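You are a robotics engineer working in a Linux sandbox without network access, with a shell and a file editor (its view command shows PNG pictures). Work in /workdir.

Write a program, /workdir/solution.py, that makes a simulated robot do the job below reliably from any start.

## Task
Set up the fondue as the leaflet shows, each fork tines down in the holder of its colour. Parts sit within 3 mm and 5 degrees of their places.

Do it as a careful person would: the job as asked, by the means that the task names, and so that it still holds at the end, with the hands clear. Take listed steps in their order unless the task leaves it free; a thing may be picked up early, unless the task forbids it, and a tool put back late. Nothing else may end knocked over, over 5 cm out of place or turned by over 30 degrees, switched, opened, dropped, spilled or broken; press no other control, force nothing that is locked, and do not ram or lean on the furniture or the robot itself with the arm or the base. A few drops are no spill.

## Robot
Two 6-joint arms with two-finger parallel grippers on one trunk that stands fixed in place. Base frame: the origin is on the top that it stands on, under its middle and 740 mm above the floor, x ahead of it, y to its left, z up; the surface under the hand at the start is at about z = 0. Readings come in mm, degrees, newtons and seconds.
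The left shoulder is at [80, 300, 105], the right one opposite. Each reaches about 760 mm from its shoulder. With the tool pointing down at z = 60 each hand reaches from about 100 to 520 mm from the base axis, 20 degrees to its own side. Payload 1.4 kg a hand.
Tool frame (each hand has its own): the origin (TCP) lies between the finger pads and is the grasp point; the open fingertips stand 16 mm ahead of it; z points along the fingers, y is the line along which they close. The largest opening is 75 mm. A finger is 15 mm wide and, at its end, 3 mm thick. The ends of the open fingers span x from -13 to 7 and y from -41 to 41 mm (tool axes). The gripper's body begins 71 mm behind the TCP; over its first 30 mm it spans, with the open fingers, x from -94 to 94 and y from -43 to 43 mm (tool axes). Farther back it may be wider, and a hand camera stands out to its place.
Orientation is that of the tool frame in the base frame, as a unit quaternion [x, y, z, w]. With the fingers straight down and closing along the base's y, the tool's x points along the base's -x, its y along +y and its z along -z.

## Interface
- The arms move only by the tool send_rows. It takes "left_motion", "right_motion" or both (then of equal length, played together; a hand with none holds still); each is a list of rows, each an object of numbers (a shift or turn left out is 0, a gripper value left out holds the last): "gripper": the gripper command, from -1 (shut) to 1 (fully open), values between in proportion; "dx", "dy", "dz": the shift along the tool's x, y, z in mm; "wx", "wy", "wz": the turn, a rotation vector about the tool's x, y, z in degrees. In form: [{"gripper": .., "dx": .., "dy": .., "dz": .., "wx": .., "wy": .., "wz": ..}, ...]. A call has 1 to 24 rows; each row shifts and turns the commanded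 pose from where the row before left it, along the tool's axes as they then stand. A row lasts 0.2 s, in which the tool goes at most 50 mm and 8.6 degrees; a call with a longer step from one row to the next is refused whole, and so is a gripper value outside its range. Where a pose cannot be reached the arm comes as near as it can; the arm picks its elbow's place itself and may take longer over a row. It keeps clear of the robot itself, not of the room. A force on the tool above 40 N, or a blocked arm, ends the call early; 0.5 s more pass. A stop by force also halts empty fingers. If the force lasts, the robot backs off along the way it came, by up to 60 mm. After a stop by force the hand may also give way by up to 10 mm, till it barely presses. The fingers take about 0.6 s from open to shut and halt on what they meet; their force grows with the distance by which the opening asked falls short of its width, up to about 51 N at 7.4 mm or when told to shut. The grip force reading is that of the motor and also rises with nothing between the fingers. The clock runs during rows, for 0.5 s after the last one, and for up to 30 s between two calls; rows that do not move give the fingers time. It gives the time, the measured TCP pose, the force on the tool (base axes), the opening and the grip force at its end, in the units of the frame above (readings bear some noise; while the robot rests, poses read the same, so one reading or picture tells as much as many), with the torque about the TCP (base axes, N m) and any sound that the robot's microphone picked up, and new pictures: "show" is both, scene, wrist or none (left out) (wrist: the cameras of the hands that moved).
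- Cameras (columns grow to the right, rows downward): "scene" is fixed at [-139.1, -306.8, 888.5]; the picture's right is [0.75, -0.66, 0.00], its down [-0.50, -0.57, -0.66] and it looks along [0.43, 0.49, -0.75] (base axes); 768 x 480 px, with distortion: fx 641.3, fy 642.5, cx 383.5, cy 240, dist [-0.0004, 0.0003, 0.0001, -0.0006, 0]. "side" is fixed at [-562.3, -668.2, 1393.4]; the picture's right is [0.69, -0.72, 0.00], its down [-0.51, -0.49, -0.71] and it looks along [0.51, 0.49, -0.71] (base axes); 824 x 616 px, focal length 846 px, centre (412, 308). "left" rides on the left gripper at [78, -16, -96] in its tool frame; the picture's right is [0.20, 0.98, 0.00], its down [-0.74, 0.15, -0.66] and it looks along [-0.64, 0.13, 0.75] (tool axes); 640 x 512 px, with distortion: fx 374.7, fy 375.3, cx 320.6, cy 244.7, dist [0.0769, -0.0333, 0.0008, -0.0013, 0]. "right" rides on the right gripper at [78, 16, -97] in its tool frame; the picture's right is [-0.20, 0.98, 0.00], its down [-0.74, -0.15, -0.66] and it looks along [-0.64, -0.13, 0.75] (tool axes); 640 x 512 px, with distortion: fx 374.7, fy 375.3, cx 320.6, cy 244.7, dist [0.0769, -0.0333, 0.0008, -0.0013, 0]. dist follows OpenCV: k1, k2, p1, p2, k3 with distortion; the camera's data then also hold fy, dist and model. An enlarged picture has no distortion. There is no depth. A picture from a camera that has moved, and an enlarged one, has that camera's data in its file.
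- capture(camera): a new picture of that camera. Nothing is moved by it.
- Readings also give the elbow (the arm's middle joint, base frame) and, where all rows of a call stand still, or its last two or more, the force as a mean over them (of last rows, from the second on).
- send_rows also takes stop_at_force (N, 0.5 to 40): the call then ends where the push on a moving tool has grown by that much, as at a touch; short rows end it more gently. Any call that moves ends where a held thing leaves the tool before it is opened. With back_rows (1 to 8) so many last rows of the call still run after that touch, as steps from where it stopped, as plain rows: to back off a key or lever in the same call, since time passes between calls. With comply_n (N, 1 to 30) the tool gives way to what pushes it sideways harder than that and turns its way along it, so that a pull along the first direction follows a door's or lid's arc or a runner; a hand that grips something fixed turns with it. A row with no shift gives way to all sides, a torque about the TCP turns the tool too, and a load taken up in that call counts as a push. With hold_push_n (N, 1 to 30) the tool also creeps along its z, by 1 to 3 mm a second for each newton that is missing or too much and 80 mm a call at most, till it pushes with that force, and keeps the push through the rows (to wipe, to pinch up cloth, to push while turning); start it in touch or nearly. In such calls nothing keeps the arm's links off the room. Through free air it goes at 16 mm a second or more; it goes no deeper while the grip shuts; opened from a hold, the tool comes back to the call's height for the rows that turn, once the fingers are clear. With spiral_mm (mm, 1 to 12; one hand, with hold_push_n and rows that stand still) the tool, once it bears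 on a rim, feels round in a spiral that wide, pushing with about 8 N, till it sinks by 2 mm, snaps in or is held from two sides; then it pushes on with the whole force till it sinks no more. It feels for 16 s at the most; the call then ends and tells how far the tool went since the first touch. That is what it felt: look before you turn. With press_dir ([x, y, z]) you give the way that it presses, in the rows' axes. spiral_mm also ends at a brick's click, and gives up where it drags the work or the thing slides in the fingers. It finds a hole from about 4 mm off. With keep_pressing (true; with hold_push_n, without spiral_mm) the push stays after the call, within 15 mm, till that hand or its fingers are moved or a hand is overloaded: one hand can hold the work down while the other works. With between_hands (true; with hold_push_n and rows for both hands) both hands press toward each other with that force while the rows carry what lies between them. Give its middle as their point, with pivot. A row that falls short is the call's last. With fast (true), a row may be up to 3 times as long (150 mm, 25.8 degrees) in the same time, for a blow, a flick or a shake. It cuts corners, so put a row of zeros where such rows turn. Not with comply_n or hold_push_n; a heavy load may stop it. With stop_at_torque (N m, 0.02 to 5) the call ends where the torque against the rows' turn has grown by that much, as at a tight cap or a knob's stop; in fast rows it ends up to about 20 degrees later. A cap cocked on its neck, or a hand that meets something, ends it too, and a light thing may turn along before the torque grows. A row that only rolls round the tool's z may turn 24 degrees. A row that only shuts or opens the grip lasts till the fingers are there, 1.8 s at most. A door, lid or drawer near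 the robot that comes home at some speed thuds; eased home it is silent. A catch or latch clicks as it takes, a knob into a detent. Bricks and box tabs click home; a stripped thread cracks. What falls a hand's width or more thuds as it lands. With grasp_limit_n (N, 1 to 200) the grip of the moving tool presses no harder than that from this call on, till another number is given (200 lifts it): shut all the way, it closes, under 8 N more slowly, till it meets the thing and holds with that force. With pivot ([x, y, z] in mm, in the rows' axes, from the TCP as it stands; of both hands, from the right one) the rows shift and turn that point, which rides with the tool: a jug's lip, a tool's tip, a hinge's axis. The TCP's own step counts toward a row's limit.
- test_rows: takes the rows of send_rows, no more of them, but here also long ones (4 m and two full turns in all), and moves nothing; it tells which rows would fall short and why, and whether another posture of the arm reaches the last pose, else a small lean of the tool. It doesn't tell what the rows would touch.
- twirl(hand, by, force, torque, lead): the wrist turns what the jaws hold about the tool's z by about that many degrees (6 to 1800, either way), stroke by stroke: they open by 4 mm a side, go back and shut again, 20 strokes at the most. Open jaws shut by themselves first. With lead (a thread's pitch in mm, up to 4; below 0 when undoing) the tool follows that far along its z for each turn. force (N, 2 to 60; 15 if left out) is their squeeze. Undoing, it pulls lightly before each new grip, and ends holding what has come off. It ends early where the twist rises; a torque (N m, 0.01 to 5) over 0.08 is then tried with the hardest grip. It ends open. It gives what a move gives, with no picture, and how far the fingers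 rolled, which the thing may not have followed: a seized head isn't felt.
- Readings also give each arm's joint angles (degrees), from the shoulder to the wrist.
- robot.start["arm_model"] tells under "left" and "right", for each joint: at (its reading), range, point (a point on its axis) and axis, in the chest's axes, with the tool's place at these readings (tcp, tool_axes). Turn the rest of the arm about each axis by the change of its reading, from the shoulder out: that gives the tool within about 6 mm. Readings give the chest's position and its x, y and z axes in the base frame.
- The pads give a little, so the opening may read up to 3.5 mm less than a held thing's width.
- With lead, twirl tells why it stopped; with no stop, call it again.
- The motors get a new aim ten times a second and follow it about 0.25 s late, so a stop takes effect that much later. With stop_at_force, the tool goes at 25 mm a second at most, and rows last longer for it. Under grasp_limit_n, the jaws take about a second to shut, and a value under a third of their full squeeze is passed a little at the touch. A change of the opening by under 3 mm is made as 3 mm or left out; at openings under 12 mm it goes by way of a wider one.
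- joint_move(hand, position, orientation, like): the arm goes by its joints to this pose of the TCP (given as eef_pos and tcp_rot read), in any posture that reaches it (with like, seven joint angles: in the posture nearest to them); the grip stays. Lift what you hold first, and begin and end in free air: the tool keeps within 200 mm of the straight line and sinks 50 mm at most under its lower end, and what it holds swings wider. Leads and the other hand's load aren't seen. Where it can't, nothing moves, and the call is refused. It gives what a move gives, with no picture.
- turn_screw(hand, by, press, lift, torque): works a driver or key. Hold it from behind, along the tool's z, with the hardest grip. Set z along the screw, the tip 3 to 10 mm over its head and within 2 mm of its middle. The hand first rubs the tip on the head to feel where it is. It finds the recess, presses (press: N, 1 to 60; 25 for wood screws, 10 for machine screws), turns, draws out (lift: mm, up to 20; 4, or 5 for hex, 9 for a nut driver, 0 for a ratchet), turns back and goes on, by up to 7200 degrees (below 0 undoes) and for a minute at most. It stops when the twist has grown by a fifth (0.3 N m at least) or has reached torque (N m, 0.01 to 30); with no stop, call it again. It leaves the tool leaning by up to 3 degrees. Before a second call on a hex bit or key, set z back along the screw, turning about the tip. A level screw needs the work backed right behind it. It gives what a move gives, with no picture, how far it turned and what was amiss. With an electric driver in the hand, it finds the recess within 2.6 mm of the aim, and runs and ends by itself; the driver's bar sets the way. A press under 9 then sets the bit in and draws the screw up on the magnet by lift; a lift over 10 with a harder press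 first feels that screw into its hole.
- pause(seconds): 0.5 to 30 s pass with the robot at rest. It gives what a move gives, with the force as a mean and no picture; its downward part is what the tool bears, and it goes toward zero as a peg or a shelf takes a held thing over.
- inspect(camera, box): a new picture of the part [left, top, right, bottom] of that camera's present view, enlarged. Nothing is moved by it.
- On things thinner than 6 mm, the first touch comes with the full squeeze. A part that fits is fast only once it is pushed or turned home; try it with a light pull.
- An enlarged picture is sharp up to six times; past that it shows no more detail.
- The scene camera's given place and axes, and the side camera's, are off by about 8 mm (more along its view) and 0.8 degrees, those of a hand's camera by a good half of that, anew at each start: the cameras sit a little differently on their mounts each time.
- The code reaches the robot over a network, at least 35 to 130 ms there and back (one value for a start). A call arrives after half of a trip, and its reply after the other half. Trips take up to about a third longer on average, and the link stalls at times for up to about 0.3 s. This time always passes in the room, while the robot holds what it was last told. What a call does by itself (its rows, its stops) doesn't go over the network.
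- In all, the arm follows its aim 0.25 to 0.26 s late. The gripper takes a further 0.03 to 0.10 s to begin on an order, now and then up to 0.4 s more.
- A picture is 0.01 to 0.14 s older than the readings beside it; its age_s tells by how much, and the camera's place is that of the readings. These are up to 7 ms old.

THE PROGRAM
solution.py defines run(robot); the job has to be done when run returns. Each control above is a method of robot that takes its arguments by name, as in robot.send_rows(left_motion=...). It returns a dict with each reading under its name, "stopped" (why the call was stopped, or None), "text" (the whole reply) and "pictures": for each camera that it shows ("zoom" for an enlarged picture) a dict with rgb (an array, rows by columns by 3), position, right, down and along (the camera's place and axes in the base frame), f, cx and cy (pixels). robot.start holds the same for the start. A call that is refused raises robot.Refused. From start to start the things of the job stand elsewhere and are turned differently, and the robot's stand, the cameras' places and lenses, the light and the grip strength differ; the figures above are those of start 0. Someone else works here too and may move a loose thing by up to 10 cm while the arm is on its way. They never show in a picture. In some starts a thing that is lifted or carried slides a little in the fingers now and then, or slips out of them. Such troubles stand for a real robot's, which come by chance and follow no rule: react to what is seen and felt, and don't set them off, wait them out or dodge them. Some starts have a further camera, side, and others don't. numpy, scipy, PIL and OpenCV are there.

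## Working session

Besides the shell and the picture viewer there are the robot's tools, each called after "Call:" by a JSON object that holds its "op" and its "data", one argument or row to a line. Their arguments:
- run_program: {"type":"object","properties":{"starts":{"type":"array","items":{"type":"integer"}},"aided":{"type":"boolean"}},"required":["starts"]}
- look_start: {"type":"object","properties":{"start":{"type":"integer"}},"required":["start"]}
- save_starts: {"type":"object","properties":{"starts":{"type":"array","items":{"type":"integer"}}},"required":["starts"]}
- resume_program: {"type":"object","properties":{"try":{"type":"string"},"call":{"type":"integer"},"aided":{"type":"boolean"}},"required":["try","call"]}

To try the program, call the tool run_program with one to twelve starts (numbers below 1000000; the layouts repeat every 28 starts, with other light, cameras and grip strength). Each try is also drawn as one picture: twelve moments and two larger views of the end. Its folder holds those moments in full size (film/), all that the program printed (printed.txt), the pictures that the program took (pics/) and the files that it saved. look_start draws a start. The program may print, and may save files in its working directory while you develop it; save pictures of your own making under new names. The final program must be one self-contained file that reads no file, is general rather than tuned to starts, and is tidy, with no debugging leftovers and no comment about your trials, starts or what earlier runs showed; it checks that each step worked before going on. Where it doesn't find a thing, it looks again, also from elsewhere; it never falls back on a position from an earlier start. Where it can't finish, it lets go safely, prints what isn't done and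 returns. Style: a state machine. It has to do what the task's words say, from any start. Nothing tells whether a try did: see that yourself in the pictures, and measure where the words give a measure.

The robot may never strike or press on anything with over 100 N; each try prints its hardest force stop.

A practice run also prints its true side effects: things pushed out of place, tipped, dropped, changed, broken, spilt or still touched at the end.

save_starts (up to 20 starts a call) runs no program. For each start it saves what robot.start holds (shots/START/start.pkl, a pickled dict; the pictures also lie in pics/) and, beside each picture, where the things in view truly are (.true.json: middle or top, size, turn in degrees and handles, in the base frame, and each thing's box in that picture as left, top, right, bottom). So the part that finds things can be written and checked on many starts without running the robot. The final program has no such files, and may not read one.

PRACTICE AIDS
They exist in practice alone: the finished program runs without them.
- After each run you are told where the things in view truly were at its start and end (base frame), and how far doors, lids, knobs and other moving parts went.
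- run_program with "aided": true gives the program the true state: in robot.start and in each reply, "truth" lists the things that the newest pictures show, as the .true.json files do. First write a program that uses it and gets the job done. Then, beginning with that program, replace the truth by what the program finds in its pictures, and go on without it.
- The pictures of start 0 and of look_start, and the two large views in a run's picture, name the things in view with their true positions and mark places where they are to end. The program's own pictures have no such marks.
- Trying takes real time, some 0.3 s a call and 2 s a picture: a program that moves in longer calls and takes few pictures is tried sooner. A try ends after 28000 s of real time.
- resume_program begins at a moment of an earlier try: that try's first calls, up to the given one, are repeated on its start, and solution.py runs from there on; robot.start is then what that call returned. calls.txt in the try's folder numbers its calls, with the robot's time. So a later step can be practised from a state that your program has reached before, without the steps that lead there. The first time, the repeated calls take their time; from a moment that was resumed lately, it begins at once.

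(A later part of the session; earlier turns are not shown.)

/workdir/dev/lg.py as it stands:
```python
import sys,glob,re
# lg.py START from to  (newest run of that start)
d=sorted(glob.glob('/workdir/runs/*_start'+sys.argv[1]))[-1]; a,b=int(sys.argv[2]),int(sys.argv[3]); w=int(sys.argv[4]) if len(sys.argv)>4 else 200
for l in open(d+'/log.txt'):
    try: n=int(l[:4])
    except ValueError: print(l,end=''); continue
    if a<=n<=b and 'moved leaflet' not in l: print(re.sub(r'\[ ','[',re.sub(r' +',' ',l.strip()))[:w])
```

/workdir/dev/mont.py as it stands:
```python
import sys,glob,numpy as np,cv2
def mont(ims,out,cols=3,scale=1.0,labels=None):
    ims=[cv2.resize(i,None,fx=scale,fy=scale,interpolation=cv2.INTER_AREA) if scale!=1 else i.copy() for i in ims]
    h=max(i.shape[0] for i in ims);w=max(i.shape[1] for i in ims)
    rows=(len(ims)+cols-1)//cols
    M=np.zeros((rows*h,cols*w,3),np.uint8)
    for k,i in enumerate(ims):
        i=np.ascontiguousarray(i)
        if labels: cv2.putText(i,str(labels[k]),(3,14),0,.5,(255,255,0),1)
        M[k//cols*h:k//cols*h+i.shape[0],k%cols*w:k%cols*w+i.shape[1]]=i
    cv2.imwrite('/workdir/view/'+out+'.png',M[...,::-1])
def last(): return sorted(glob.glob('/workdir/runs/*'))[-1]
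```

Call:
{"op": "run_program", "data": {
  "starts": [58,62,64,65,68,69,70,71,73,75,76,77],
  "aided": true
}}

```text
start 58: the program ran to its end; ended at 987 s after 750 calls; force stops 0; side effects: none; picture: runs/015_start58/film.png
truly, at the start (base frame, mm): fondue slate middle [316.0, 226.0, 34.0], turned 9.0 degrees; blue fondue fork middle [453.0, -18.0, 15.0], turned -8.0 degrees; yellow fondue fork middle [381.0, -8.0, 15.0], turned -8.0 degrees; green fondue fork middle [488.0, -23.0, 15.0], turned -8.0 degrees; white fondue fork middle [417.0, -13.0, 15.0], turned -8.0 degrees; fondue burner middle [348.0, 506.0, 16.0], turned -87.0 degrees; flame ring middle [342.0, 409.0, 6.0], turned 108.0 degrees; pot stand middle [531.0, 418.0, 36.0], turned -71.0 degrees; fondue pot middle [601.0, -62.0, 28.0], turned -90.0 degrees; splash guard middle [516.0, -191.0, 12.0], turned -93.0 degrees; fondue lid middle [230.0, -63.0, 15.0], turned -64.0 degrees; new cone middle [288.0, -286.0, 17.0], turned -90.0 degrees; crank nut middle [236.0, -406.0, 125.0], turned -90.0 degrees; bridge bar middle [236.0, -406.0, 93.0], turned -90.0 degrees; leaflet middle [446.0, -497.0, 133.0], turned -110.0 degrees; coffee mill middle [236.0, -406.0, 63.0], turned -90.0 degrees
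truly, at the end (base frame, mm): fondue slate middle [316.0, 226.0, 34.0], turned 9.0 degrees; blue fondue fork middle [409.0, 185.0, 93.0], turned -59.0 degrees; yellow fondue fork middle [403.0, 224.0, 93.0], turned 17.0 degrees; green fondue fork middle [397.0, 260.0, 92.0], turned -56.0 degrees; white fondue fork middle [384.0, 298.0, 93.0], turned 56.0 degrees; fondue burner middle [291.0, 222.0, 30.0], turned -169.0 degrees; flame ring middle [291.0, 221.0, 43.0], turned 55.0 degrees; pot stand middle [291.0, 222.0, 50.0], turned -111.0 degrees; fondue pot middle [292.0, 221.0, 106.0], turned 12.0 degrees; splash guard middle [292.0, 221.0, 139.0], turned -50.0 degrees; fondue lid middle [292.0, 221.0, 161.0], turned -25.0 degrees; crank nut middle [236.0, -406.0, 125.0], turned -90.0 degrees; mill crank middle [196.0, -406.0, 121.0], turned -180.0 degrees; bridge bar middle [236.0, -406.0, 93.0], turned -90.0 degrees; coffee mill middle [236.0, -406.0, 63.0], turned -90.0 degrees; new cone middle [288.0, -286.0, 17.0], turned -90.0 degrees
Setback in pick: the burner is not where it was
Setback in place: the pot does not sit right
The fondue is set up.

start 62: the program ran to its end; ended at 992 s after 741 calls; force stops 0; side effects: none; picture: runs/015_start62/film.png
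truly, at the start (base frame, mm): fondue slate middle [378.0, 214.0, 34.0], turned 83.0 degrees; blue fondue fork middle [440.0, -11.0, 15.0], turned -15.0 degrees; yellow fondue fork middle [370.0, 8.0, 15.0], turned -15.0 degrees; green fondue fork middle [474.0, -20.0, 15.0], turned -15.0 degrees; white fondue fork middle [405.0, -2.0, 15.0], turned -15.0 degrees; fondue burner middle [400.0, 384.0, 16.0], turned -101.0 degrees; flame ring middle [348.0, 507.0, 6.0], turned -119.0 degrees; pot stand middle [537.0, 427.0, 36.0], turned -70.0 degrees; fondue pot middle [602.0, -53.0, 28.0], turned -90.0 degrees; splash guard middle [501.0, -188.0, 12.0], turned -93.0 degrees; fondue lid middle [232.0, -66.0, 15.0], turned 26.0 degrees; new cone middle [288.0, -286.0, 17.0], turned -90.0 degrees; crank nut middle [236.0, -406.0, 125.0], turned -90.0 degrees; bridge bar middle [236.0, -406.0, 93.0], turned -90.0 degrees; leaflet middle [444.0, -496.0, 133.0], turned -109.0 degrees; coffee mill middle [236.0, -406.0, 63.0], turned -90.0 degrees
truly, at the end (base frame, mm): fondue slate middle [378.0, 214.0, 34.0], turned 83.0 degrees; blue fondue fork middle [442.0, 292.0, 92.0], turned 43.0 degrees; yellow fondue fork middle [405.0, 298.0, 92.0], turned 53.0 degrees; green fondue fork middle [367.0, 295.0, 92.0], turned 151.0 degrees; white fondue fork middle [328.0, 299.0, 92.0], turned 119.0 degrees; fondue burner middle [376.0, 190.0, 30.0], turned -121.0 degrees; flame ring middle [376.0, 190.0, 43.0], turned 173.0 degrees; pot stand middle [375.0, 189.0, 50.0], turned -36.0 degrees; fondue pot middle [377.0, 189.0, 106.0], turned -96.0 degrees; splash guard middle [377.0, 189.0, 139.0], turned 128.0 degrees; fondue lid middle [376.0, 189.0, 161.0], turned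 66.0 degrees; crank nut middle [236.0, -406.0, 125.0], turned -90.0 degrees; bridge bar middle [236.0, -406.0, 93.0], turned -90.0 degrees; coffee mill middle [236.0, -406.0, 63.0], turned -90.0 degrees; new cone middle [288.0, -286.0, 17.0], turned -90.0 degrees; leaflet middle [444.0, -496.0, 133.0], turned -109.0 degrees
Setback in place: the pot does not sit right
The fondue is set up.

start 64: the program ran to its end; ended at 1382 s after 1123 calls; force stops 0; side effects: none; picture: runs/015_start64/film.png
truly, at the start (base frame, mm): fondue slate middle [286.0, 222.0, 34.0], turned -95.0 degrees; blue fondue fork middle [373.0, 0.0, 15.0], turned -11.0 degrees; yellow fondue fork middle [302.0, 14.0, 15.0], turned -11.0 degrees; green fondue fork middle [408.0, -7.0, 15.0], turned -11.0 degrees; white fondue fork middle [338.0, 7.0, 15.0], turned -11.0 degrees; fondue burner middle [271.0, 393.0, 16.0], turned -29.0 degrees; flame ring middle [265.0, 497.0, 6.0], turned 156.0 degrees; pot stand middle [477.0, 428.0, 36.0], turned -76.0 degrees; fondue pot middle [552.0, -53.0, 28.0], turned -90.0 degrees; splash guard middle [494.0, -185.0, 12.0], turned -93.0 degrees; fondue lid middle [220.0, -120.0, 15.0], turned -9.0 degrees; new cone middle [238.0, -286.0, 17.0], turned -90.0 degrees; leaflet middle [644.0, 232.0, 133.0], turned -109.0 degrees; fork rest middle [355.0, -3.0, 6.0], turned -101.0 degrees; crank nut middle [186.0, -406.0, 125.0], turned -90.0 degrees; leaflet middle [394.0, -496.0, 133.0], turned -109.0 degrees
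truly, at the end (base frame, mm): fondue slate middle [286.0, 222.0, 34.0], turned -95.0 degrees; blue fondue fork middle [226.0, 143.0, 93.0], turned -112.0 degrees; yellow fondue fork middle [263.0, 139.0, 93.0], turned -117.0 degrees; green fondue fork middle [300.0, 135.0, 93.0], turned -122.0 degrees; white fondue fork middle [338.0, 132.0, 93.0], turned -127.0 degrees; fondue burner middle [288.0, 247.0, 30.0], turned -79.0 degrees; flame ring middle [289.0, 247.0, 43.0], turned 85.0 degrees; pot stand middle [288.0, 247.0, 50.0], turned -95.0 degrees; fondue pot middle [291.0, 246.0, 106.0], turned -94.0 degrees; splash guard middle [291.0, 246.0, 139.0], turned 55.0 degrees; fondue lid middle [291.0, 246.0, 161.0], turned 94.0 degrees; crank nut middle [186.0, -406.0, 125.0], turned -90.0 degrees; bridge bar middle [186.0, -406.0, 93.0], turned -90.0 degrees; mill crank middle [146.0, -406.0, 121.0], turned -180.0 degrees; leaflet middle [394.0, -496.0, 133.0], turned -109.0 degrees; coffee mill middle [186.0, -406.0, 63.0], turned -90.0 degrees
Setback in place: the splash guard does not sit right
Setback in place: the splash guard does not sit right
Setback in place: the splash guard does not sit right
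Setback in place: the splash guard does not sit right
Setback in place: the splash guard does not sit right
Setback in review: the pot does not sit right
Setback in pick: stopped in row 7 (left hand): the held thing left the tool; the commanded pose is now the measured one
The fondue is set up.

start 65: the program ran to its end; ended at 1389 s after 1051 calls; force stops 0; side effects: none; picture: runs/015_start65/film.png
truly, at the start (base frame, mm): fondue slate middle [447.0, 227.0, 34.0], turned -90.0 degrees; blue fondue fork middle [438.0, 13.0, 15.0], turned -2.0 degrees; yellow fondue fork middle [367.0, 16.0, 15.0], turned -2.0 degrees; green fondue fork middle [474.0, 12.0, 15.0], turned -2.0 degrees; white fondue fork middle [403.0, 15.0, 15.0], turned -2.0 degrees; fondue burner middle [284.0, 255.0, 16.0], turned 81.0 degrees; flame ring middle [316.0, 362.0, 6.0], turned -88.0 degrees; pot stand middle [526.0, 438.0, 36.0], turned -79.0 degrees; fondue pot middle [602.0, -59.0, 28.0], turned -90.0 degrees; splash guard middle [536.0, -188.0, 12.0], turned -93.0 degrees; fondue lid middle [236.0, -146.0, 15.0], turned 180.0 degrees; new cone middle [288.0, -286.0, 17.0], turned -90.0 degrees; crank nut middle [236.0, -406.0, 125.0], turned -90.0 degrees; bridge bar middle [236.0, -406.0, 93.0], turned -90.0 degrees; leaflet middle [448.0, -496.0, 133.0], turned -110.0 degrees; coffee mill middle [236.0, -406.0, 63.0], turned -90.0 degrees
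truly, at the end (base frame, mm): fondue slate middle [447.0, 227.0, 34.0], turned -90.0 degrees; blue fondue fork middle [393.0, 148.0, 93.0], turned -150.0 degrees; yellow fondue fork middle [426.0, 143.0, 93.0], turned 131.0 degrees; green fondue fork middle [468.0, 146.0, 93.0], turned -70.0 degrees; white fondue fork middle [500.0, 142.0, 92.0], turned 133.0 degrees; fondue burner middle [447.0, 252.0, 30.0], turned 22.0 degrees; flame ring middle [447.0, 252.0, 43.0], turned -45.0 degrees; pot stand middle [446.0, 252.0, 50.0], turned -90.0 degrees; fondue pot middle [448.0, 252.0, 106.0], turned -92.0 degrees; splash guard middle [448.0, 252.0, 139.0], turned 88.0 degrees; fondue lid middle [448.0, 252.0, 161.0], turned -89.0 degrees; crank nut middle [236.0, -406.0, 125.0], turned -90.0 degrees; mill crank middle [196.0, -406.0, 121.0], turned -180.0 degrees; bridge bar middle [236.0, -406.0, 93.0], turned -90.0 degrees; coffee mill middle [236.0, -406.0, 63.0], turned -90.0 degrees; new cone middle [288.0, -286.0, 17.0], turned -90.0 degrees
Setback in place: the pot does not sit right
Setback in place: the splash guard does not sit right
Setback in place: the yellow fork does not go down
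Setback in place: the yellow fork does not go down
Setback in place: the yellow fork does not go down
Setback in place: the yellow fork does not go down
Setback in place: the white fork is not in its seat
The fondue is set up.

start 68: the program ran to its end; ended at 1050 s after 819 calls; force stops 0; side effects: none; picture: runs/015_start68/film.png
truly, at the start (base frame, mm): fondue slate middle [330.0, 236.0, 34.0], turned -107.0 degrees; blue fondue fork middle [424.0, 1.0, 15.0], turned 7.0 degrees; yellow fondue fork middle [353.0, -7.0, 15.0], turned 7.0 degrees; green fondue fork middle [460.0, 5.0, 15.0], turned 7.0 degrees; white fondue fork middle [388.0, -3.0, 15.0], turned 7.0 degrees; fondue burner middle [376.0, 415.0, 16.0], turned -30.0 degrees; flame ring middle [265.0, 453.0, 6.0], turned -63.0 degrees; pot stand middle [524.0, 402.0, 36.0], turned -79.0 degrees; fondue pot middle [585.0, -62.0, 28.0], turned -89.0 degrees; splash guard middle [532.0, -193.0, 12.0], turned -92.0 degrees; fondue lid middle [304.0, -158.0, 15.0], turned -149.0 degrees; new cone middle [288.0, -286.0, 17.0], turned -90.0 degrees; crank nut middle [236.0, -406.0, 125.0], turned -90.0 degrees; bridge bar middle [236.0, -406.0, 93.0], turned -90.0 degrees; leaflet middle [444.0, -496.0, 133.0], turned -109.0 degrees; coffee mill middle [236.0, -406.0, 63.0], turned -90.0 degrees
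truly, at the end (base frame, mm): fondue slate middle [330.0, 236.0, 34.0], turned -107.0 degrees; blue fondue fork middle [254.0, 170.0, 93.0], turned -118.0 degrees; yellow fondue fork middle [290.0, 159.0, 93.0], turned -119.0 degrees; green fondue fork middle [326.0, 148.0, 93.0], turned -145.0 degrees; white fondue fork middle [364.0, 139.0, 93.0], turned -128.0 degrees; fondue burner middle [337.0, 260.0, 30.0], turned -77.0 degrees; flame ring middle [337.0, 260.0, 43.0], turned -152.0 degrees; pot stand middle [337.0, 260.0, 50.0], turned -107.0 degrees; fondue pot middle [339.0, 260.0, 106.0], turned -107.0 degrees; splash guard middle [339.0, 260.0, 139.0], turned -122.0 degrees; fondue lid middle [338.0, 260.0, 161.0], turned -89.0 degrees; crank nut middle [236.0, -406.0, 125.0], turned -90.0 degrees; mill crank middle [196.0, -406.0, 121.0], turned -180.0 degrees; bridge bar middle [236.0, -406.0, 93.0], turned -90.0 degrees; coffee mill middle [236.0, -406.0, 63.0], turned -90.0 degrees; new cone middle [288.0, -286.0, 17.0], turned -90.0 degrees
Setback in place: the pot does not sit right
Setback in place: the splash guard does not sit right
Setback in place: the splash guard does not sit right
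Setback in place: the splash guard does not sit right
The fondue is set up.

start 69: the program ran to its end; ended at 1270 s after 925 calls; force stops 0; side effects: none; picture: runs/015_start69/film.png
truly, at the start (base frame, mm): fondue slate middle [393.0, 214.0, 34.0], turned -89.0 degrees; blue fondue fork middle [340.0, -30.0, 15.0], turned -3.0 degrees; yellow fondue fork middle [268.0, -26.0, 15.0], turned -3.0 degrees; green fondue fork middle [376.0, -32.0, 15.0], turned -3.0 degrees; white fondue fork middle [304.0, -28.0, 15.0], turned -3.0 degrees; fondue burner middle [250.0, 385.0, 16.0], turned -113.0 degrees; flame ring middle [211.0, 501.0, 6.0], turned -67.0 degrees; pot stand middle [458.0, 430.0, 36.0], turned -63.0 degrees; fondue pot middle [552.0, -53.0, 28.0], turned -90.0 degrees; splash guard middle [483.0, -189.0, 12.0], turned -86.0 degrees; fondue lid middle [307.0, -200.0, 15.0], turned -83.0 degrees; new cone middle [238.0, -286.0, 17.0], turned -90.0 degrees; fork rest middle [323.0, -36.0, 6.0], turned -93.0 degrees; leaflet middle [644.0, 232.0, 133.0], turned -109.0 degrees; crank nut middle [186.0, -406.0, 125.0], turned -90.0 degrees; bridge bar middle [186.0, -406.0, 93.0], turned -90.0 degrees
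truly, at the end (base frame, mm): fondue slate middle [393.0, 214.0, 34.0], turned -89.0 degrees; blue fondue fork middle [338.0, 126.0, 93.0], turned -109.0 degrees; yellow fondue fork middle [197.0, 138.0, 6.0], turned -16.0 degrees; green fondue fork middle [376.0, -32.0, 15.0], turned -3.0 degrees; white fondue fork middle [304.0, -28.0, 15.0], turned -3.0 degrees; fondue burner middle [393.0, 238.0, 30.0], turned 173.0 degrees; flame ring middle [393.0, 238.0, 43.0], turned 136.0 degrees; pot stand middle [393.0, 239.0, 50.0], turned -89.0 degrees; fondue pot middle [395.0, 238.0, 106.0], turned -88.0 degrees; splash guard middle [395.0, 238.0, 139.0], turned 137.0 degrees; fondue lid middle [394.0, 239.0, 161.0], turned -20.0 degrees; crank nut middle [186.0, -406.0, 125.0], turned -90.0 degrees; bridge bar middle [186.0, -406.0, 93.0], turned -90.0 degrees; mill crank middle [146.0, -406.0, 121.0], turned -180.0 degrees; leaflet middle [394.0, -496.0, 133.0], turned -109.0 degrees; coffee mill middle [186.0, -406.0, 63.0], turned -90.0 degrees
Setback in place: the splash guard does not sit right
Setback in place: the splash guard does not sit right
Setback in place: the splash guard does not sit right
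Setback in place: the yellow fork does not go down
Setback in place: the yellow fork does not go down
Setback in place: the yellow fork does not go down
Setback in place: the yellow fork does not go down
Setback in place: the yellow fork does not go down
Setback in place: the yellow fork does not go down
Setback in place: the yellow fork does not go down
Setback in place: the yellow fork does not go down
Setback in place: the yellow fork does not go down
Setback in place: the yellow fork does not go down
Not done: yellow fork, green fork, white fork

start 70: the program ran to its end; ended at 1060 s after 765 calls; force stops 0; side effects: none; picture: runs/015_start70/film.png
truly, at the start (base frame, mm): fondue slate middle [397.0, 227.0, 34.0], turned -90.0 degrees; blue fondue fork middle [387.0, 11.0, 15.0], turned 3.0 degrees; yellow fondue fork middle [315.0, 8.0, 15.0], turned 3.0 degrees; green fondue fork middle [423.0, 13.0, 15.0], turned 3.0 degrees; white fondue fork middle [351.0, 10.0, 15.0], turned 3.0 degrees; fondue burner middle [344.0, 461.0, 16.0], turned 179.0 degrees; flame ring middle [228.0, 183.0, 6.0], turned 24.0 degrees; pot stand middle [465.0, 413.0, 36.0], turned -86.0 degrees; fondue pot middle [552.0, -53.0, 28.0], turned -90.0 degrees; splash guard middle [532.0, -187.0, 12.0], turned 95.0 degrees; fondue lid middle [301.0, -153.0, 15.0], turned 165.0 degrees; new cone middle [238.0, -286.0, 17.0], turned -90.0 degrees; leaflet middle [644.0, 232.0, 133.0], turned -109.0 degrees; fork rest middle [370.0, 4.0, 6.0], turned -87.0 degrees; crank nut middle [186.0, -406.0, 125.0], turned -90.0 degrees; leaflet middle [394.0, -496.0, 133.0], turned -109.0 degrees
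truly, at the end (base frame, mm): fondue slate middle [397.0, 227.0, 34.0], turned -90.0 degrees; blue fondue fork middle [335.0, 145.0, 92.0], turned 96.0 degrees; yellow fondue fork middle [378.0, 141.0, 93.0], turned -132.0 degrees; green fondue fork middle [417.0, 142.0, 93.0], turned -141.0 degrees; white fondue fork middle [452.0, 142.0, 93.0], turned -178.0 degrees; fondue burner middle [396.0, 252.0, 30.0], turned 164.0 degrees; flame ring middle [397.0, 252.0, 43.0], turned 90.0 degrees; pot stand middle [397.0, 252.0, 50.0], turned -90.0 degrees; fondue pot middle [398.0, 252.0, 106.0], turned -89.0 degrees; splash guard middle [398.0, 252.0, 139.0], turned -41.0 degrees; fondue lid middle [398.0, 252.0, 161.0], turned -151.0 degrees; crank nut middle [186.0, -406.0, 125.0], turned -90.0 degrees; bridge bar middle [186.0, -406.0, 93.0], turned -90.0 degrees; mill crank middle [146.0, -406.0, 121.0], turned -180.0 degrees; leaflet middle [394.0, -496.0, 133.0], turned -109.0 degrees; new cone middle [238.0, -286.0, 17.0], turned -90.0 degrees
Setback in place: the splash guard does not sit right
The fondue is set up.

start 71: the program ran to its end; ended at 1044 s after 802 calls; force stops 0; side effects: none; picture: runs/015_start71/film.png
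truly, at the start (base frame, mm): fondue slate middle [447.0, 227.0, 34.0], turned -90.0 degrees; blue fondue fork middle [421.0, -14.0, 15.0], turned 9.0 degrees; yellow fondue fork middle [350.0, -24.0, 15.0], turned 9.0 degrees; green fondue fork middle [457.0, -8.0, 15.0], turned 9.0 degrees; white fondue fork middle [385.0, -19.0, 15.0], turned 9.0 degrees; fondue burner middle [317.0, 555.0, 16.0], turned 60.0 degrees; flame ring middle [337.0, 377.0, 6.0], turned -179.0 degrees; pot stand middle [526.0, 432.0, 36.0], turned -78.0 degrees; fondue pot middle [602.0, -53.0, 28.0], turned -90.0 degrees; splash guard middle [475.0, -189.0, 12.0], turned -85.0 degrees; fondue lid middle [226.0, -143.0, 15.0], turned -86.0 degrees; new cone middle [288.0, -286.0, 17.0], turned -90.0 degrees; crank nut middle [236.0, -406.0, 125.0], turned -90.0 degrees; bridge bar middle [236.0, -406.0, 93.0], turned -90.0 degrees; leaflet middle [444.0, -496.0, 133.0], turned -109.0 degrees; coffee mill middle [236.0, -406.0, 63.0], turned -90.0 degrees
truly, at the end (base frame, mm): fondue slate middle [447.0, 227.0, 34.0], turned -90.0 degrees; blue fondue fork middle [392.0, 142.0, 93.0], turned -142.0 degrees; yellow fondue fork middle [429.0, 142.0, 92.0], turned -156.0 degrees; green fondue fork middle [466.0, 141.0, 92.0], turned -172.0 degrees; white fondue fork middle [503.0, 141.0, 92.0], turned 173.0 degrees; fondue burner middle [446.0, 252.0, 30.0], turned -60.0 degrees; flame ring middle [446.0, 252.0, 43.0], turned 135.0 degrees; pot stand middle [446.0, 252.0, 50.0], turned -90.0 degrees; fondue pot middle [447.0, 253.0, 106.0], turned -90.0 degrees; splash guard middle [447.0, 253.0, 139.0], turned -45.0 degrees; fondue lid middle [447.0, 253.0, 161.0], turned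 35.0 degrees; crank nut middle [236.0, -406.0, 125.0], turned -90.0 degrees; mill crank middle [196.0, -406.0, 121.0], turned -180.0 degrees; bridge bar middle [236.0, -406.0, 93.0], turned -90.0 degrees; coffee mill middle [236.0, -406.0, 63.0], turned -90.0 degrees; new cone middle [288.0, -286.0, 17.0], turned -90.0 degrees
Setback in place: the pot does not sit right
Setback in place: the pot does not sit right
Setback in place: the white fork does not go down
The fondue is set up.

start 73: the program ran to its end; ended at 1358 s after 1082 calls; force stops 0; side effects: none; picture: runs/015_start73/film.png
truly, at the start (base frame, mm): fondue slate middle [421.0, 215.0, 34.0], turned -100.0 degrees; blue fondue fork middle [448.0, -1.0, 15.0], turned 0.0 degrees; yellow fondue fork middle [376.0, -1.0, 15.0], turned 0.0 degrees; green fondue fork middle [484.0, -1.0, 15.0], turned 0.0 degrees; white fondue fork middle [412.0, -1.0, 15.0], turned 0.0 degrees; fondue burner middle [264.0, 414.0, 16.0], turned -30.0 degrees; flame ring middle [369.0, 490.0, 6.0], turned -24.0 degrees; pot stand middle [527.0, 432.0, 36.0], turned -76.0 degrees; fondue pot middle [602.0, -53.0, 28.0], turned -90.0 degrees; splash guard middle [515.0, -182.0, 12.0], turned -88.0 degrees; fondue lid middle [391.0, -141.0, 15.0], turned -174.0 degrees; new cone middle [288.0, -286.0, 17.0], turned -90.0 degrees; crank nut middle [236.0, -406.0, 125.0], turned -90.0 degrees; bridge bar middle [236.0, -406.0, 93.0], turned -90.0 degrees; leaflet middle [444.0, -496.0, 133.0], turned -109.0 degrees; coffee mill middle [236.0, -406.0, 63.0], turned -90.0 degrees
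truly, at the end (base frame, mm): fondue slate middle [421.0, 215.0, 34.0], turned -100.0 degrees; blue fondue fork middle [354.0, 141.0, 92.0], turned -117.0 degrees; yellow fondue fork middle [212.0, 164.0, 6.0], turned 17.0 degrees; green fondue fork middle [484.0, -1.0, 15.0], turned 0.0 degrees; white fondue fork middle [412.0, -1.0, 15.0], turned 0.0 degrees; fondue burner middle [427.0, 239.0, 30.0], turned 94.0 degrees; flame ring middle [427.0, 238.0, 43.0], turned -10.0 degrees; pot stand middle [426.0, 239.0, 50.0], turned -100.0 degrees; fondue pot middle [429.0, 240.0, 106.0], turned -99.0 degrees; splash guard middle [429.0, 240.0, 139.0], turned 93.0 degrees; fondue lid middle [429.0, 240.0, 161.0], turned -96.0 degrees; crank nut middle [236.0, -406.0, 125.0], turned -90.0 degrees; mill crank middle [196.0, -406.0, 121.0], turned -180.0 degrees; bridge bar middle [236.0, -406.0, 93.0], turned -90.0 degrees; coffee mill middle [236.0, -406.0, 63.0], turned -90.0 degrees; new cone middle [288.0, -286.0, 17.0], turned -90.0 degrees
Setback in pick: the flame ring is not where it was
Setback in place: the pot does not sit right
Setback in place: the pot does not sit right
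Setback in set_down: stopped in row 15 (right hand): the held thing left the tool; the commanded pose is now the measured one
Setback in place: the splash guard does not sit right
Setback in place: the yellow fork does not go down
Setback in place: the yellow fork does not go down
Setback in place: the yellow fork does not go down
Setback in place: the yellow fork does not go down
Setback in place: the yellow fork does not go down
Setback in place: the yellow fork does not go down
Setback in place: the yellow fork does not go down
Setback in place: the yellow fork can't be lined up
Setback in place: the yellow fork does not go down
Setback in place: the yellow fork does not go down
Not done: yellow fork, green fork, white fork

start 75: the program ran to its end; ended at 1186 s after 845 calls; force stops 0; side effects: none; picture: runs/015_start75/film.png
truly, at the start (base frame, mm): fondue slate middle [397.0, 227.0, 34.0], turned -90.0 degrees; blue fondue fork middle [404.0, -1.0, 15.0], turned -11.0 degrees; yellow fondue fork middle [333.0, 13.0, 15.0], turned -11.0 degrees; green fondue fork middle [439.0, -8.0, 15.0], turned -11.0 degrees; white fondue fork middle [368.0, 6.0, 15.0], turned -11.0 degrees; fondue burner middle [233.0, 520.0, 16.0], turned -95.0 degrees; flame ring middle [334.0, 414.0, 6.0], turned 111.0 degrees; pot stand middle [487.0, 427.0, 36.0], turned -70.0 degrees; fondue pot middle [552.0, -53.0, 28.0], turned -90.0 degrees; splash guard middle [514.0, -185.0, 12.0], turned -3.0 degrees; fondue lid middle [205.0, -18.0, 15.0], turned 3.0 degrees; leaflet middle [646.0, 235.0, 133.0], turned -109.0 degrees; fork rest middle [386.0, -4.0, 6.0], turned -101.0 degrees; leaflet middle [394.0, -496.0, 133.0], turned -109.0 degrees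; crank nut middle [186.0, -406.0, 125.0], turned -90.0 degrees; bridge bar middle [186.0, -406.0, 93.0], turned -90.0 degrees
truly, at the end (base frame, mm): fondue slate middle [397.0, 227.0, 34.0], turned -90.0 degrees; blue fondue fork middle [336.0, 147.0, 92.0], turned -109.0 degrees; yellow fondue fork middle [373.0, 145.0, 92.0], turned 122.0 degrees; green fondue fork middle [415.0, 141.0, 92.0], turned 172.0 degrees; white fondue fork middle [456.0, 148.0, 93.0], turned -37.0 degrees; fondue burner middle [397.0, 252.0, 30.0], turned 69.0 degrees; flame ring middle [397.0, 252.0, 43.0], turned 45.0 degrees; pot stand middle [397.0, 252.0, 50.0], turned -90.0 degrees; fondue pot middle [399.0, 252.0, 106.0], turned -92.0 degrees; splash guard middle [399.0, 253.0, 139.0], turned 76.0 degrees; fondue lid middle [399.0, 253.0, 161.0], turned 93.0 degrees; crank nut middle [186.0, -406.0, 125.0], turned -90.0 degrees; bridge bar middle [186.0, -406.0, 93.0], turned -90.0 degrees; mill crank middle [146.0, -406.0, 121.0], turned -180.0 degrees; leaflet middle [394.0, -496.0, 133.0], turned -109.0 degrees; coffee mill middle [186.0, -406.0, 63.0], turned -90.0 degrees
Setback in place: the splash guard does not sit right
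Setback in place: the splash guard does not sit right
Setback in place: the splash guard does not sit right
The fondue is set up.

start 76: the program ran to its end; ended at 1663 s after 1199 calls; force stops 0; side effects: none; picture: runs/015_start76/film.png
truly, at the start (base frame, mm): fondue slate middle [397.0, 227.0, 34.0], turned -90.0 degrees; blue fondue fork middle [400.0, -21.0, 15.0], turned 8.0 degrees; yellow fondue fork middle [329.0, -31.0, 15.0], turned 8.0 degrees; green fondue fork middle [436.0, -16.0, 15.0], turned 8.0 degrees; white fondue fork middle [364.0, -26.0, 15.0], turned 8.0 degrees; fondue burner middle [303.0, 392.0, 16.0], turned -59.0 degrees; flame ring middle [178.0, 454.0, 6.0], turned 96.0 degrees; pot stand middle [468.0, 441.0, 36.0], turned -88.0 degrees; fondue pot middle [552.0, -53.0, 28.0], turned -90.0 degrees; splash guard middle [499.0, -183.0, 12.0], turned 177.0 degrees; fondue lid middle [181.0, -22.0, 15.0], turned 54.0 degrees; new cone middle [238.0, -286.0, 17.0], turned -90.0 degrees; fork rest middle [384.0, -30.0, 6.0], turned -82.0 degrees; leaflet middle [644.0, 232.0, 133.0], turned -109.0 degrees; crank nut middle [186.0, -406.0, 125.0], turned -90.0 degrees; leaflet middle [394.0, -496.0, 133.0], turned -109.0 degrees
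truly, at the end (base frame, mm): fondue slate middle [397.0, 227.0, 34.0], turned -90.0 degrees; blue fondue fork middle [343.0, 143.0, 92.0], turned -126.0 degrees; yellow fondue fork middle [381.0, 142.0, 92.0], turned -143.0 degrees; green fondue fork middle [416.0, 141.0, 92.0], turned -163.0 degrees; white fondue fork middle [453.0, 141.0, 93.0], turned -179.0 degrees; fondue burner middle [396.0, 253.0, 30.0], turned -105.0 degrees; flame ring middle [396.0, 252.0, 43.0], turned 0.0 degrees; pot stand middle [396.0, 253.0, 50.0], turned -90.0 degrees; fondue pot middle [399.0, 252.0, 106.0], turned -90.0 degrees; splash guard middle [399.0, 252.0, 139.0], turned 30.0 degrees; fondue lid middle [399.0, 253.0, 161.0], turned 115.0 degrees; crank nut middle [186.0, -406.0, 125.0], turned -90.0 degrees; bridge bar middle [186.0, -406.0, 93.0], turned -90.0 degrees; mill crank middle [146.0, -406.0, 121.0], turned -180.0 degrees; leaflet middle [394.0, -496.0, 133.0], turned -109.0 degrees; new cone middle [238.0, -286.0, 17.0], turned -90.0 degrees
Setback in place: the splash guard does not sit right
Setback in place: the splash guard does not sit right
Setback in place: the splash guard does not sit right
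Setback in place: the splash guard does not sit right
Setback in pick: the yellow fork is not where it was
Setback in place: the green fork is not in its seat
Setback in review: the pot does not sit right
Setback in place: stopped in row 8 (left hand): the held thing left the tool; the commanded pose is now the measured one
Setback in pick: stopped in row 7 (left hand): the held thing left the tool; the commanded pose is now the measured one
The fondue is set up.

start 77: the program ran to its end; ended at 1200 s after 924 calls; force stops 0; side effects: none; picture: runs/015_start77/film.png
truly, at the start (base frame, mm): fondue slate middle [369.0, 206.0, 34.0], turned 22.0 degrees; blue fondue fork middle [458.0, -11.0, 15.0], turned 6.0 degrees; yellow fondue fork middle [386.0, -19.0, 15.0], turned 6.0 degrees; green fondue fork middle [493.0, -7.0, 15.0], turned 6.0 degrees; white fondue fork middle [422.0, -15.0, 15.0], turned 6.0 degrees; fondue burner middle [295.0, 386.0, 16.0], turned -41.0 degrees; flame ring middle [265.0, 493.0, 6.0], turned -135.0 degrees; pot stand middle [502.0, 428.0, 36.0], turned -61.0 degrees; fondue pot middle [602.0, -53.0, 28.0], turned -90.0 degrees; splash guard middle [541.0, -186.0, 12.0], turned -93.0 degrees; fondue lid middle [364.0, -163.0, 15.0], turned -63.0 degrees; new cone middle [288.0, -286.0, 17.0], turned -90.0 degrees; crank nut middle [236.0, -406.0, 125.0], turned -90.0 degrees; bridge bar middle [236.0, -406.0, 93.0], turned -90.0 degrees; leaflet middle [448.0, -496.0, 133.0], turned -110.0 degrees; coffee mill middle [236.0, -406.0, 63.0], turned -90.0 degrees
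truly, at the end (base frame, mm): fondue slate middle [369.0, 206.0, 34.0], turned 22.0 degrees; blue fondue fork middle [467.0, 178.0, 92.0], turned -176.0 degrees; yellow fondue fork middle [222.0, -97.0, 6.0], turned -150.0 degrees; green fondue fork middle [487.0, 0.0, 15.0], turned 4.0 degrees; white fondue fork middle [416.0, -11.0, 15.0], turned 7.0 degrees; fondue burner middle [346.0, 196.0, 30.0], turned -94.0 degrees; flame ring middle [346.0, 196.0, 43.0], turned 22.0 degrees; pot stand middle [346.0, 196.0, 50.0], turned -98.0 degrees; fondue pot middle [348.0, 198.0, 106.0], turned -157.0 degrees; splash guard middle [348.0, 198.0, 139.0], turned 142.0 degrees; fondue lid middle [348.0, 198.0, 161.0], turned -11.0 degrees; crank nut middle [236.0, -406.0, 125.0], turned -90.0 degrees; mill crank middle [196.0, -406.0, 121.0], turned -180.0 degrees; bridge bar middle [236.0, -406.0, 93.0], turned -90.0 degrees; coffee mill middle [236.0, -406.0, 63.0], turned -90.0 degrees; new cone middle [288.0, -286.0, 17.0], turned -90.0 degrees
Setback in place: stopped in row 6 (right hand): the held thing left the tool; the commanded pose is now the measured one
Setback in place: the pot does not sit right
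Setback in place: the splash guard does not sit right
Setback in place: the splash guard does not sit right
Setback in place: the yellow fork does not go down
Setback in place: the yellow fork does not go down
Setback in place: the yellow fork does not go down
Setback in place: the yellow fork does not go down
Setback in place: the yellow fork does not go down
Setback in place: the yellow fork does not go down
Setback in place: the yellow fork does not go down
Setback in place: the yellow fork does not go down
Setback in place: the yellow fork does not go down
Setback in place: the yellow fork does not go down
Not done: yellow fork, green fork, white fork
```

```bash
cd /workdir/dev; cp -r src old/src_v6; grep -nE "SETBACK|PLACE yel|put .*yel|grasp .*yel" ../runs/015_start69/log.txt | sed -E 's/ +/ /g; s/\[ /[/g' | cut -c1-150 | sed -n 4,14p; for s in 69 73 77 65 71; do echo == $s; grep -B3 -E "does not go down" ../runs/015_start$s/log.txt | head -9 | sed -E 's/ +/ /g; s/\[ /[/g' | cut -c1-150; done
```

```text
614: 551 752 grasp left yellow fork across tilt 11 at [263.4 -46.8 27.4] q [-65.5 33. 84.5 55.1 -5.9 27.7]
626: 570 778 PLACE yellow fork
627: 570 778 put left yellow fork at [371.3 138.9 14.7] q [-55.1 -1.7 156.7 -59.3 -67.3 -5.3]
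653: 605 824 SETBACK place Setback the yellow fork does not go down
655: 608 828 PLACE yellow fork
657: 610 838 put left yellow fork at [371.2 138.9 14.6] q [-55.3 -0.2 157.3 -64.3 -67.6 -2.7]
682: 639 870 SETBACK place Setback the yellow fork does not go down
685: 642 875 PLACE yellow fork
687: 644 882 put left yellow fork at [371.1 138.9 14.6] q [-55.6 2.7 158.3 -72. -67.9 1. ]
705: 667 908 SETBACK place Setback the yellow fork does not go down
707: 670 913 PLACE yellow fork
== 69
 603 822 app l z 66 err [-2.1 2. -1.6 0.6 0.4 -0.2] trim [1. 0.5 -3.4 0.9 -0. -0. ] F [-0.7 1.3 5.1]
 604 823 app l z 61 err [-2.6 2.9 -5.9 1.3 1.2 -0.3] trim [0.6 1. -5.7 1.3 0.3 -0.1] F [-0.5 2.4 6.1]
 605 824 app l z 56 err [-4.8 3.4 -10.3 2.1 2.2 -0.9] trim [-0.2 1.4 -9.8 1.9 0.9 -0.4] F [-1.1 2.6 9.9]
 605 824 SETBACK place Setback the yellow fork does not go down
--
 638 869 moved blue fondue fork [342.0, 129.0, 92.0] -> [340.0, 129.0, 92.0] tilt 3 yaw -102.0
 638 869 app l z 33 err [-3.7 1.1 -6.5 1.1 1.2 -0.6] trim [-0.8 3.1 -9.8 1.9 1.2 0.1] F [0.1 3.2 9.2]
 639 870 app l z 24 err [-5.4 1. -10.6 1. 2. -0.9] trim [-2. 3. -10. 2.2 1.7 -0.2] F [-1.4 5.2 14.9]
 639 870 SETBACK place Setback the yellow fork does not go down
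== 73
 696 899 look l gap 10.0 yello 40/0.90 [0. 0. -0. 0. -0. 0.1]; err [14.3 -8.8 1.5] tilt 0.3/0; vg 0.71
 697 901 app l z 71 err [-1. 0.7 -2.4 0.5 0.2 -0.1] trim [-0.9 -2.2 0.5 -0.4 -0.4 -0.3] F [0.8 -0.4 3.8]
 698 902 app l z 66 err [-4.5 4.9 -8. 1.8 1.6 -0.1] trim [-1.8 -1.2 -2.7 0.1 0.1 -0.3] F [0.4 1.3 6.3]
 698 902 SETBACK place Setback the yellow fork does not go down
--
 733 943 look l gap 10.0 !yello 15/1.00 [-0.1 -0.1 -0. -0. 0.1 0.1]; err [13.7 -9.2 1.9] tilt 0.3/0; vg 1.00
 734 944 app l z 71 err [-1.1 0.7 -2.4 -0. 0.3 0.2] trim [-2.5 -1.7 -3. 0.1 0.3 0.1] F [0. -1.1 2.8]
 735 945 app l z 66 err [-4.3 3.1 -7.8 1.1 1.3 -0.2] trim [-3.6 -1. -6. 0.4 0.7 0.1] F [0.3 0.8 5.6]
 735 945 SETBACK place Setback the yellow fork does not go down
== 77
 671 877 app r z 61 err [-0.5 0.2 -1.4 -0.1 0.3 -0. ] trim [-1.7 0.9 8.5 1.4 0.2 0.3] F [9.4 8.2 2.1]
 672 877 app r z 56 err [-0.6 -1.9 -6.1 -0.8 0.5 -0.1] trim [-1.7 0.6 6.1 1.1 0.3 0.3] F [5. 5.4 1.8]
 673 878 app r z 51 err [-0.7 -4.8 -10.4 -1.6 0.8 -0.6] trim [-1.6 -0.5 2. 0.7 0.5 0.1] F [-6.2 -5.7 -0.6]
 673 878 SETBACK place Setback the yellow fork does not go down
--
 692 904 app r z 61 err [-2. 0.1 -2.2 -0.4 0.2 0.4] trim [-1.7 -0.4 2.1 0.6 0.6 0.1] F [7.1 6.3 1.4]
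 693 905 app r z 56 err [-2.5 -3.3 -6.8 -1.5 0.7 -0.1] trim [-2.4 -0.9 -0.5 0.2 0.8 0.1] F [2.6 4.1 3.3]
 694 906 app r z 51 err [-2.8 -4. -11.3 -1.9 1.1 -0.2] trim [-2.9 -1.5 -4.9 -0.3 1.1 -0. ] F [3.1 2.9 3.4]
 694 906 SETBACK place Setback the yellow fork does not go down
== 65
 610 797 moved blue fondue fork [393.0, 143.0, 92.0] -> [390.0, 143.0, 92.0] tilt 2 yaw -145.0
 610 797 app l z 33 err [-2.6 0.4 -2.3 0.6 0.7 0.1] trim [0.9 -1.1 -4.2 0.3 0.2 -0.5] F [0.8 1.8 4.9]
 611 798 app l z 24 err [-3.5 0.3 -8.4 0.7 1.6 -0.4] trim [0.3 -1.4 -7.5 0.5 0.7 -0.7] F [-1.5 0.9 5.8]
 611 798 SETBACK place Setback the yellow fork does not go down
--
 643 838 app l z 42 err [0.7 -0.6 -0.2 -0.4 -0.2 0.1] trim [2.1 0.7 0.4 0. -0.4 0. ] F [-0.1 -0.1 3. ]
 644 839 app l z 33 err [-1. -0.2 0.6 0.2 -0.2 0.1] trim [1.7 0.5 0.6 0.1 -0.4 0.1] F [0.4 0.9 3.5]
 645 840 app l z 24 err [-2.7 -0.5 -7.3 0.4 1.2 -0.7] trim [1.2 0.2 -2.2 0.2 -0.1 -0.2] F [-2.6 0.4 6.8]
 645 840 SETBACK place Setback the yellow fork does not go down
== 71
 737 938 app r z 66 err [-1.9 -0.1 -1.5 -0. 0.1 0.1] trim [3. -1.7 -0.1 0.1 -1.1 -0.4] F [-0.7 -0.1 2.5]
 738 938 app r z 61 err [-1.8 -1.2 -5.9 -0.7 0.9 0.1] trim [2.7 -1.8 -2.4 -0.1 -0.8 -0.3] F [-1.3 -2.1 5. ]
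 739 939 app r z 56 err [-3.8 -3.5 -10.5 -1.5 1.8 0. ] trim [2.1 -2.5 -6.5 -0.5 -0.3 -0.3] F [-1.3 -0.4 5.3]
 739 939 SETBACK place Setback the white fork does not go down
```

```bash
cd /workdir/dev; python lg.py 69 570 605 170 | grep -v "   app" | tail -22; python lg.py 73 685 698 150 | grep -v outlook; python lg.py 77 660 673 150| grep -v outlook
```

```text
581 804 app l z 79 err [-0.1 3.6 -0.4 1. 0.2 0.3] trim [-0. 3. -2.9 1. -0.1 0.5] F [0.4 1.9 2.3]
582 804 app l z 75 err [0.2 2.1 -1.6 0.6 0.2 0.2] trim [0.3 3.9 -4. 1.3 0. 0.6] F [0.8 -0.3 2.9]
584 806 look r gap 9.6 z1.9 d267 e29 slate 229/0.91; yello 123/0.98 [-0. 0.1 -0.4 0. 0. 0. ]; err [-4.3 6.5 0.6] tilt 0.5/1; serr [-6.3 7.6 0.3]; vg 0.81
585 806 look l gap 9.9 yello 72/0.93 [-0.1 0.2 0. 0. 0. 0.3]; err [-4.4 6.6 0.6] tilt 0.5/1; vg 0.49
586 807 app l z 71 err [-0.6 2.9 -2.8 0.9 0.6 0.2] trim [0.5 5.1 -5.9 1.8 0.3 0.7] F [0.2 1.3 5. ]
588 810 app l z 83 err [0.4 -2.7 1.1 -0.2 -0. -0.2] trim [0.7 3.4 -5.1 1.7 0.3 0.6] F [-2.2 2. 0.1]
589 810 app l z 79 err [-0. -3.2 1.4 -0.6 -0.2 -0.3] trim [0.5 1.7 -4.2 1.4 0.2 0.4] F [-0.1 0.8 2.7]
590 811 app l z 75 err [0.2 -0.1 1.2 -0.3 -0. -0.1] trim [0.6 1.9 -3.4 1.2 0.2 0.4] F [-0.3 0.4 3.5]
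592 812 look r gap 9.6 z1.9 d269 e29 slate 229/0.90; yello 123/0.96 [-0. 0.1 -0.2 -0. 0.1 0. ]; err [-4.8 7.3 0.3] tilt 0.2/0; serr [-6.3 7.6 0.3]; vg 0.74
593 812 look l gap 9.9 yello 71/0.94 [-0. 0.1 -0. 0. 0. 0.1]; err [-4.9 7.4 0.3] tilt 0.2/0; vg 0.44
594 814 app l z 71 err [-1.4 2.2 -2.5 0.6 0.6 -0.1] trim [0.1 2.9 -5.1 1.5 0.5 0.3] F [-0.6 0. 4.3]
596 816 app l z 83 err [2.6 -4.1 0.8 -0.7 -0.4 -0.1] trim [1.6 0.7 -4.5 1.2 0.3 0.3] F [-1.6 -0.2 2.9]
597 817 app l z 79 err [1. -2.1 1. -0.9 -0.5 -0.2] trim [1.8 0.1 -3.9 0.8 0. 0.2] F [-1.3 0.2 2.6]
598 818 app l z 75 err [1. -1.2 0.3 -0.5 -0.5 -0.1] trim [2.1 -0.3 -3.7 0.5 -0.2 0.1] F [-0.9 -0.5 2.7]
600 819 look r gap 9.6 z1.9 d270 e29 slate 230/0.89; yello 121/0.95 [-0.2 -0. -0.2 -0. 0.1 0. ]; err [-4.2 7. 0.1] tilt 0.4/0; serr [-6.3 7.6 0.3]; vg 0.72
601 819 look l gap 9.9 yello 53/0.92 [0. -0.1 0. -0. -0. -0. ]; err [-4.3 7.5 0.1] tilt 0.4/0; vg 0.43
602 821 app l z 71 err [-0.7 1.1 1.3 0.5 0.1 -0.1] trim [1.7 0. -2.8 0.8 -0.2 0.1] F [-0.3 0. 3.3]
603 822 app l z 66 err [-2.1 2. -1.6 0.6 0.4 -0.2] trim [1. 0.5 -3.4 0.9 -0. -0. ] F [-0.7 1.3 5.1]
604 823 app l z 61 err [-2.6 2.9 -5.9 1.3 1.2 -0.3] trim [0.6 1. -5.7 1.3 0.3 -0.1] F [-0.5 2.4 6.1]
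605 824 app l z 56 err [-4.8 3.4 -10.3 2.1 2.2 -0.9] trim [-0.2 1.4 -9.8 1.9 0.9 -0.4] F [-1.1 2.6 9.9]
605 824 SETBACK place Setback the yellow fork does not go down
605 824 RECOVER yellow fork
685 892 app l z 75 err [0.3 -1.5 1. -0.5 -0.4 -0.1] trim [-0.8 -3.9 -0.2 -0.4 -0.2 -0.6] F [0.1 0.7 3.8]
687 893 look r gap 9.8 z1.7 d258 e46 slate 349/0.87; yello 115/0.95 [0.1 -0. -0.6 -0. -0.1 -0. ]; err [14.4 -8.5 1.4] tilt 0.4/1; serr [17.6 -9.9 0.5]
688 893 look l gap 10.0 yello 39/0.92 [0.2 0.4 -0. 0.2 -0.1 -0.1]; err [14.3 -8.6 1.4] tilt 0.5/1; vg 0.70
689 894 app l z 71 err [-1.2 1.2 -2.8 0.1 0.4 0.1] trim [-1.3 -3.2 -2.1 -0.4 -0. -0.5] F [-0.2 0.2 3.1]
691 897 app l z 83 err [1.8 -1.2 3.3 -0.6 -0.4 0.2] trim [-0.4 -3.5 0.2 -0.7 -0.2 -0.4] F [-0.4 -0.2 3.1]
692 897 app l z 79 err [1.1 1.1 2.2 -0.2 -0.5 0.2] trim [-0.1 -2.6 1.6 -0.8 -0.5 -0.3] F [-0.5 -0.5 2.8]
693 898 app l z 75 err [-0.3 0.7 0.7 0.3 -0. 0.1] trim [-0.3 -2.3 2.1 -0.7 -0.5 -0.2] F [-1.5 -0.1 2. ]
695 899 look r gap 9.8 z1.7 d257 e46 slate 354/0.88; yello 114/0.95 [0. 0. -0.6 0. -0. -0. ]; err [14.4 -8.8 1.7] tilt 0.3/0; serr [17.6 -9.8 0.5]; vg
696 899 look l gap 10.0 yello 40/0.90 [0. 0. -0. 0. -0. 0.1]; err [14.3 -8.8 1.5] tilt 0.3/0; vg 0.71
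697 901 app l z 71 err [-1. 0.7 -2.4 0.5 0.2 -0.1] trim [-0.9 -2.2 0.5 -0.4 -0.4 -0.3] F [0.8 -0.4 3.8]
698 902 app l z 66 err [-4.5 4.9 -8. 1.8 1.6 -0.1] trim [-1.8 -1.2 -2.7 0.1 0.1 -0.3] F [0.4 1.3 6.3]
698 902 SETBACK place Setback the yellow fork does not go down
698 902 RECOVER yellow fork
662 869 look l gap 9.2 z2.0 d306 e75 slate 227/0.86; yello 111/0.98 [0.1 0.1 -0.5 0.3 -0.1 0. ]; err [-0.9 1.2 -0.3] tilt 1.1/1; serr [-0.6 1.6 0.5]; 
663 871 app r z 83 err [-2.8 2.6 2.5 0.6 0.3 0.2] trim [-1.7 1.3 1.7 0.3 0.1 0.1] F [-8.1 -7.7 -3.2]
664 872 app r z 79 err [-0.8 0.9 0.7 0.7 0.2 0. ] trim [-2. 1.2 2.1 0.7 0.2 0.1] F [1.6 1.4 2.9]
665 872 app r z 75 err [1.3 1.3 7.3 0.9 -0.4 0.1] trim [-1.5 1.3 7.1 1.1 0.1 0.2] F [9. 6.8 1.4]
667 874 look l gap 9.2 z2.2 d329 e77 slate 179/0.80; yello 103/0.96 [0.6 -0.6 0.2 0. 0.1 0.1]; err [-1.4 1.3 -0.1] tilt 0.9/1; serr [-0.6 1.6 0.5]; vg
668 874 look r gap 10.6 yello 68/0.90 [-0. 0. 0.6 -0. -0.1 -0.3]; err [-0.9 1.2 0.4] tilt 0.8/1; vg 0.55
669 875 app r z 71 err [-0.6 0.1 1. 0.5 -0. 0.3] trim [-1.9 0.9 7.8 1.3 0.1 0.3] F [-3.8 -4.2 -2.1]
670 876 app r z 66 err [0.3 -0.1 3.3 0.2 0.2 -0. ] trim [-1.7 0.8 9.1 1.4 0.1 0.3] F [8.9 9.3 1.6]
671 877 app r z 61 err [-0.5 0.2 -1.4 -0.1 0.3 -0. ] trim [-1.7 0.9 8.5 1.4 0.2 0.3] F [9.4 8.2 2.1]
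672 877 app r z 56 err [-0.6 -1.9 -6.1 -0.8 0.5 -0.1] trim [-1.7 0.6 6.1 1.1 0.3 0.3] F [5. 5.4 1.8]
673 878 app r z 51 err [-0.7 -4.8 -10.4 -1.6 0.8 -0.6] trim [-1.6 -0.5 2. 0.7 0.5 0.1] F [-6.2 -5.7 -0.6]
673 878 SETBACK place Setback the yellow fork does not go down
673 878 RECOVER yellow fork
```

```bash
cd /workdir/dev; cat > ovs.py <<'E'
"""ovs.py START:N ... overlays of several runs"""
import sys,cv2,glob
from mont import mont
ims=[]
for a in sys.argv[1:]:
    s,n=a.split(':'); d=sorted(glob.glob('/workdir/runs/*_start'+s))[-1]; ims.append(cv2.resize(cv2.imread('%s/ov/%04d.jpg'%(d,int(n)))[...,::-1],(640,512)))
mont(ims,'a',2 if len(ims)<=4 else 3,1 if len(ims)<=4 else .75,sys.argv[1:])
E
python ovs.py 69:600 69:601 73:695 73:696 77:667 77:668
```

```text
(no output)
```

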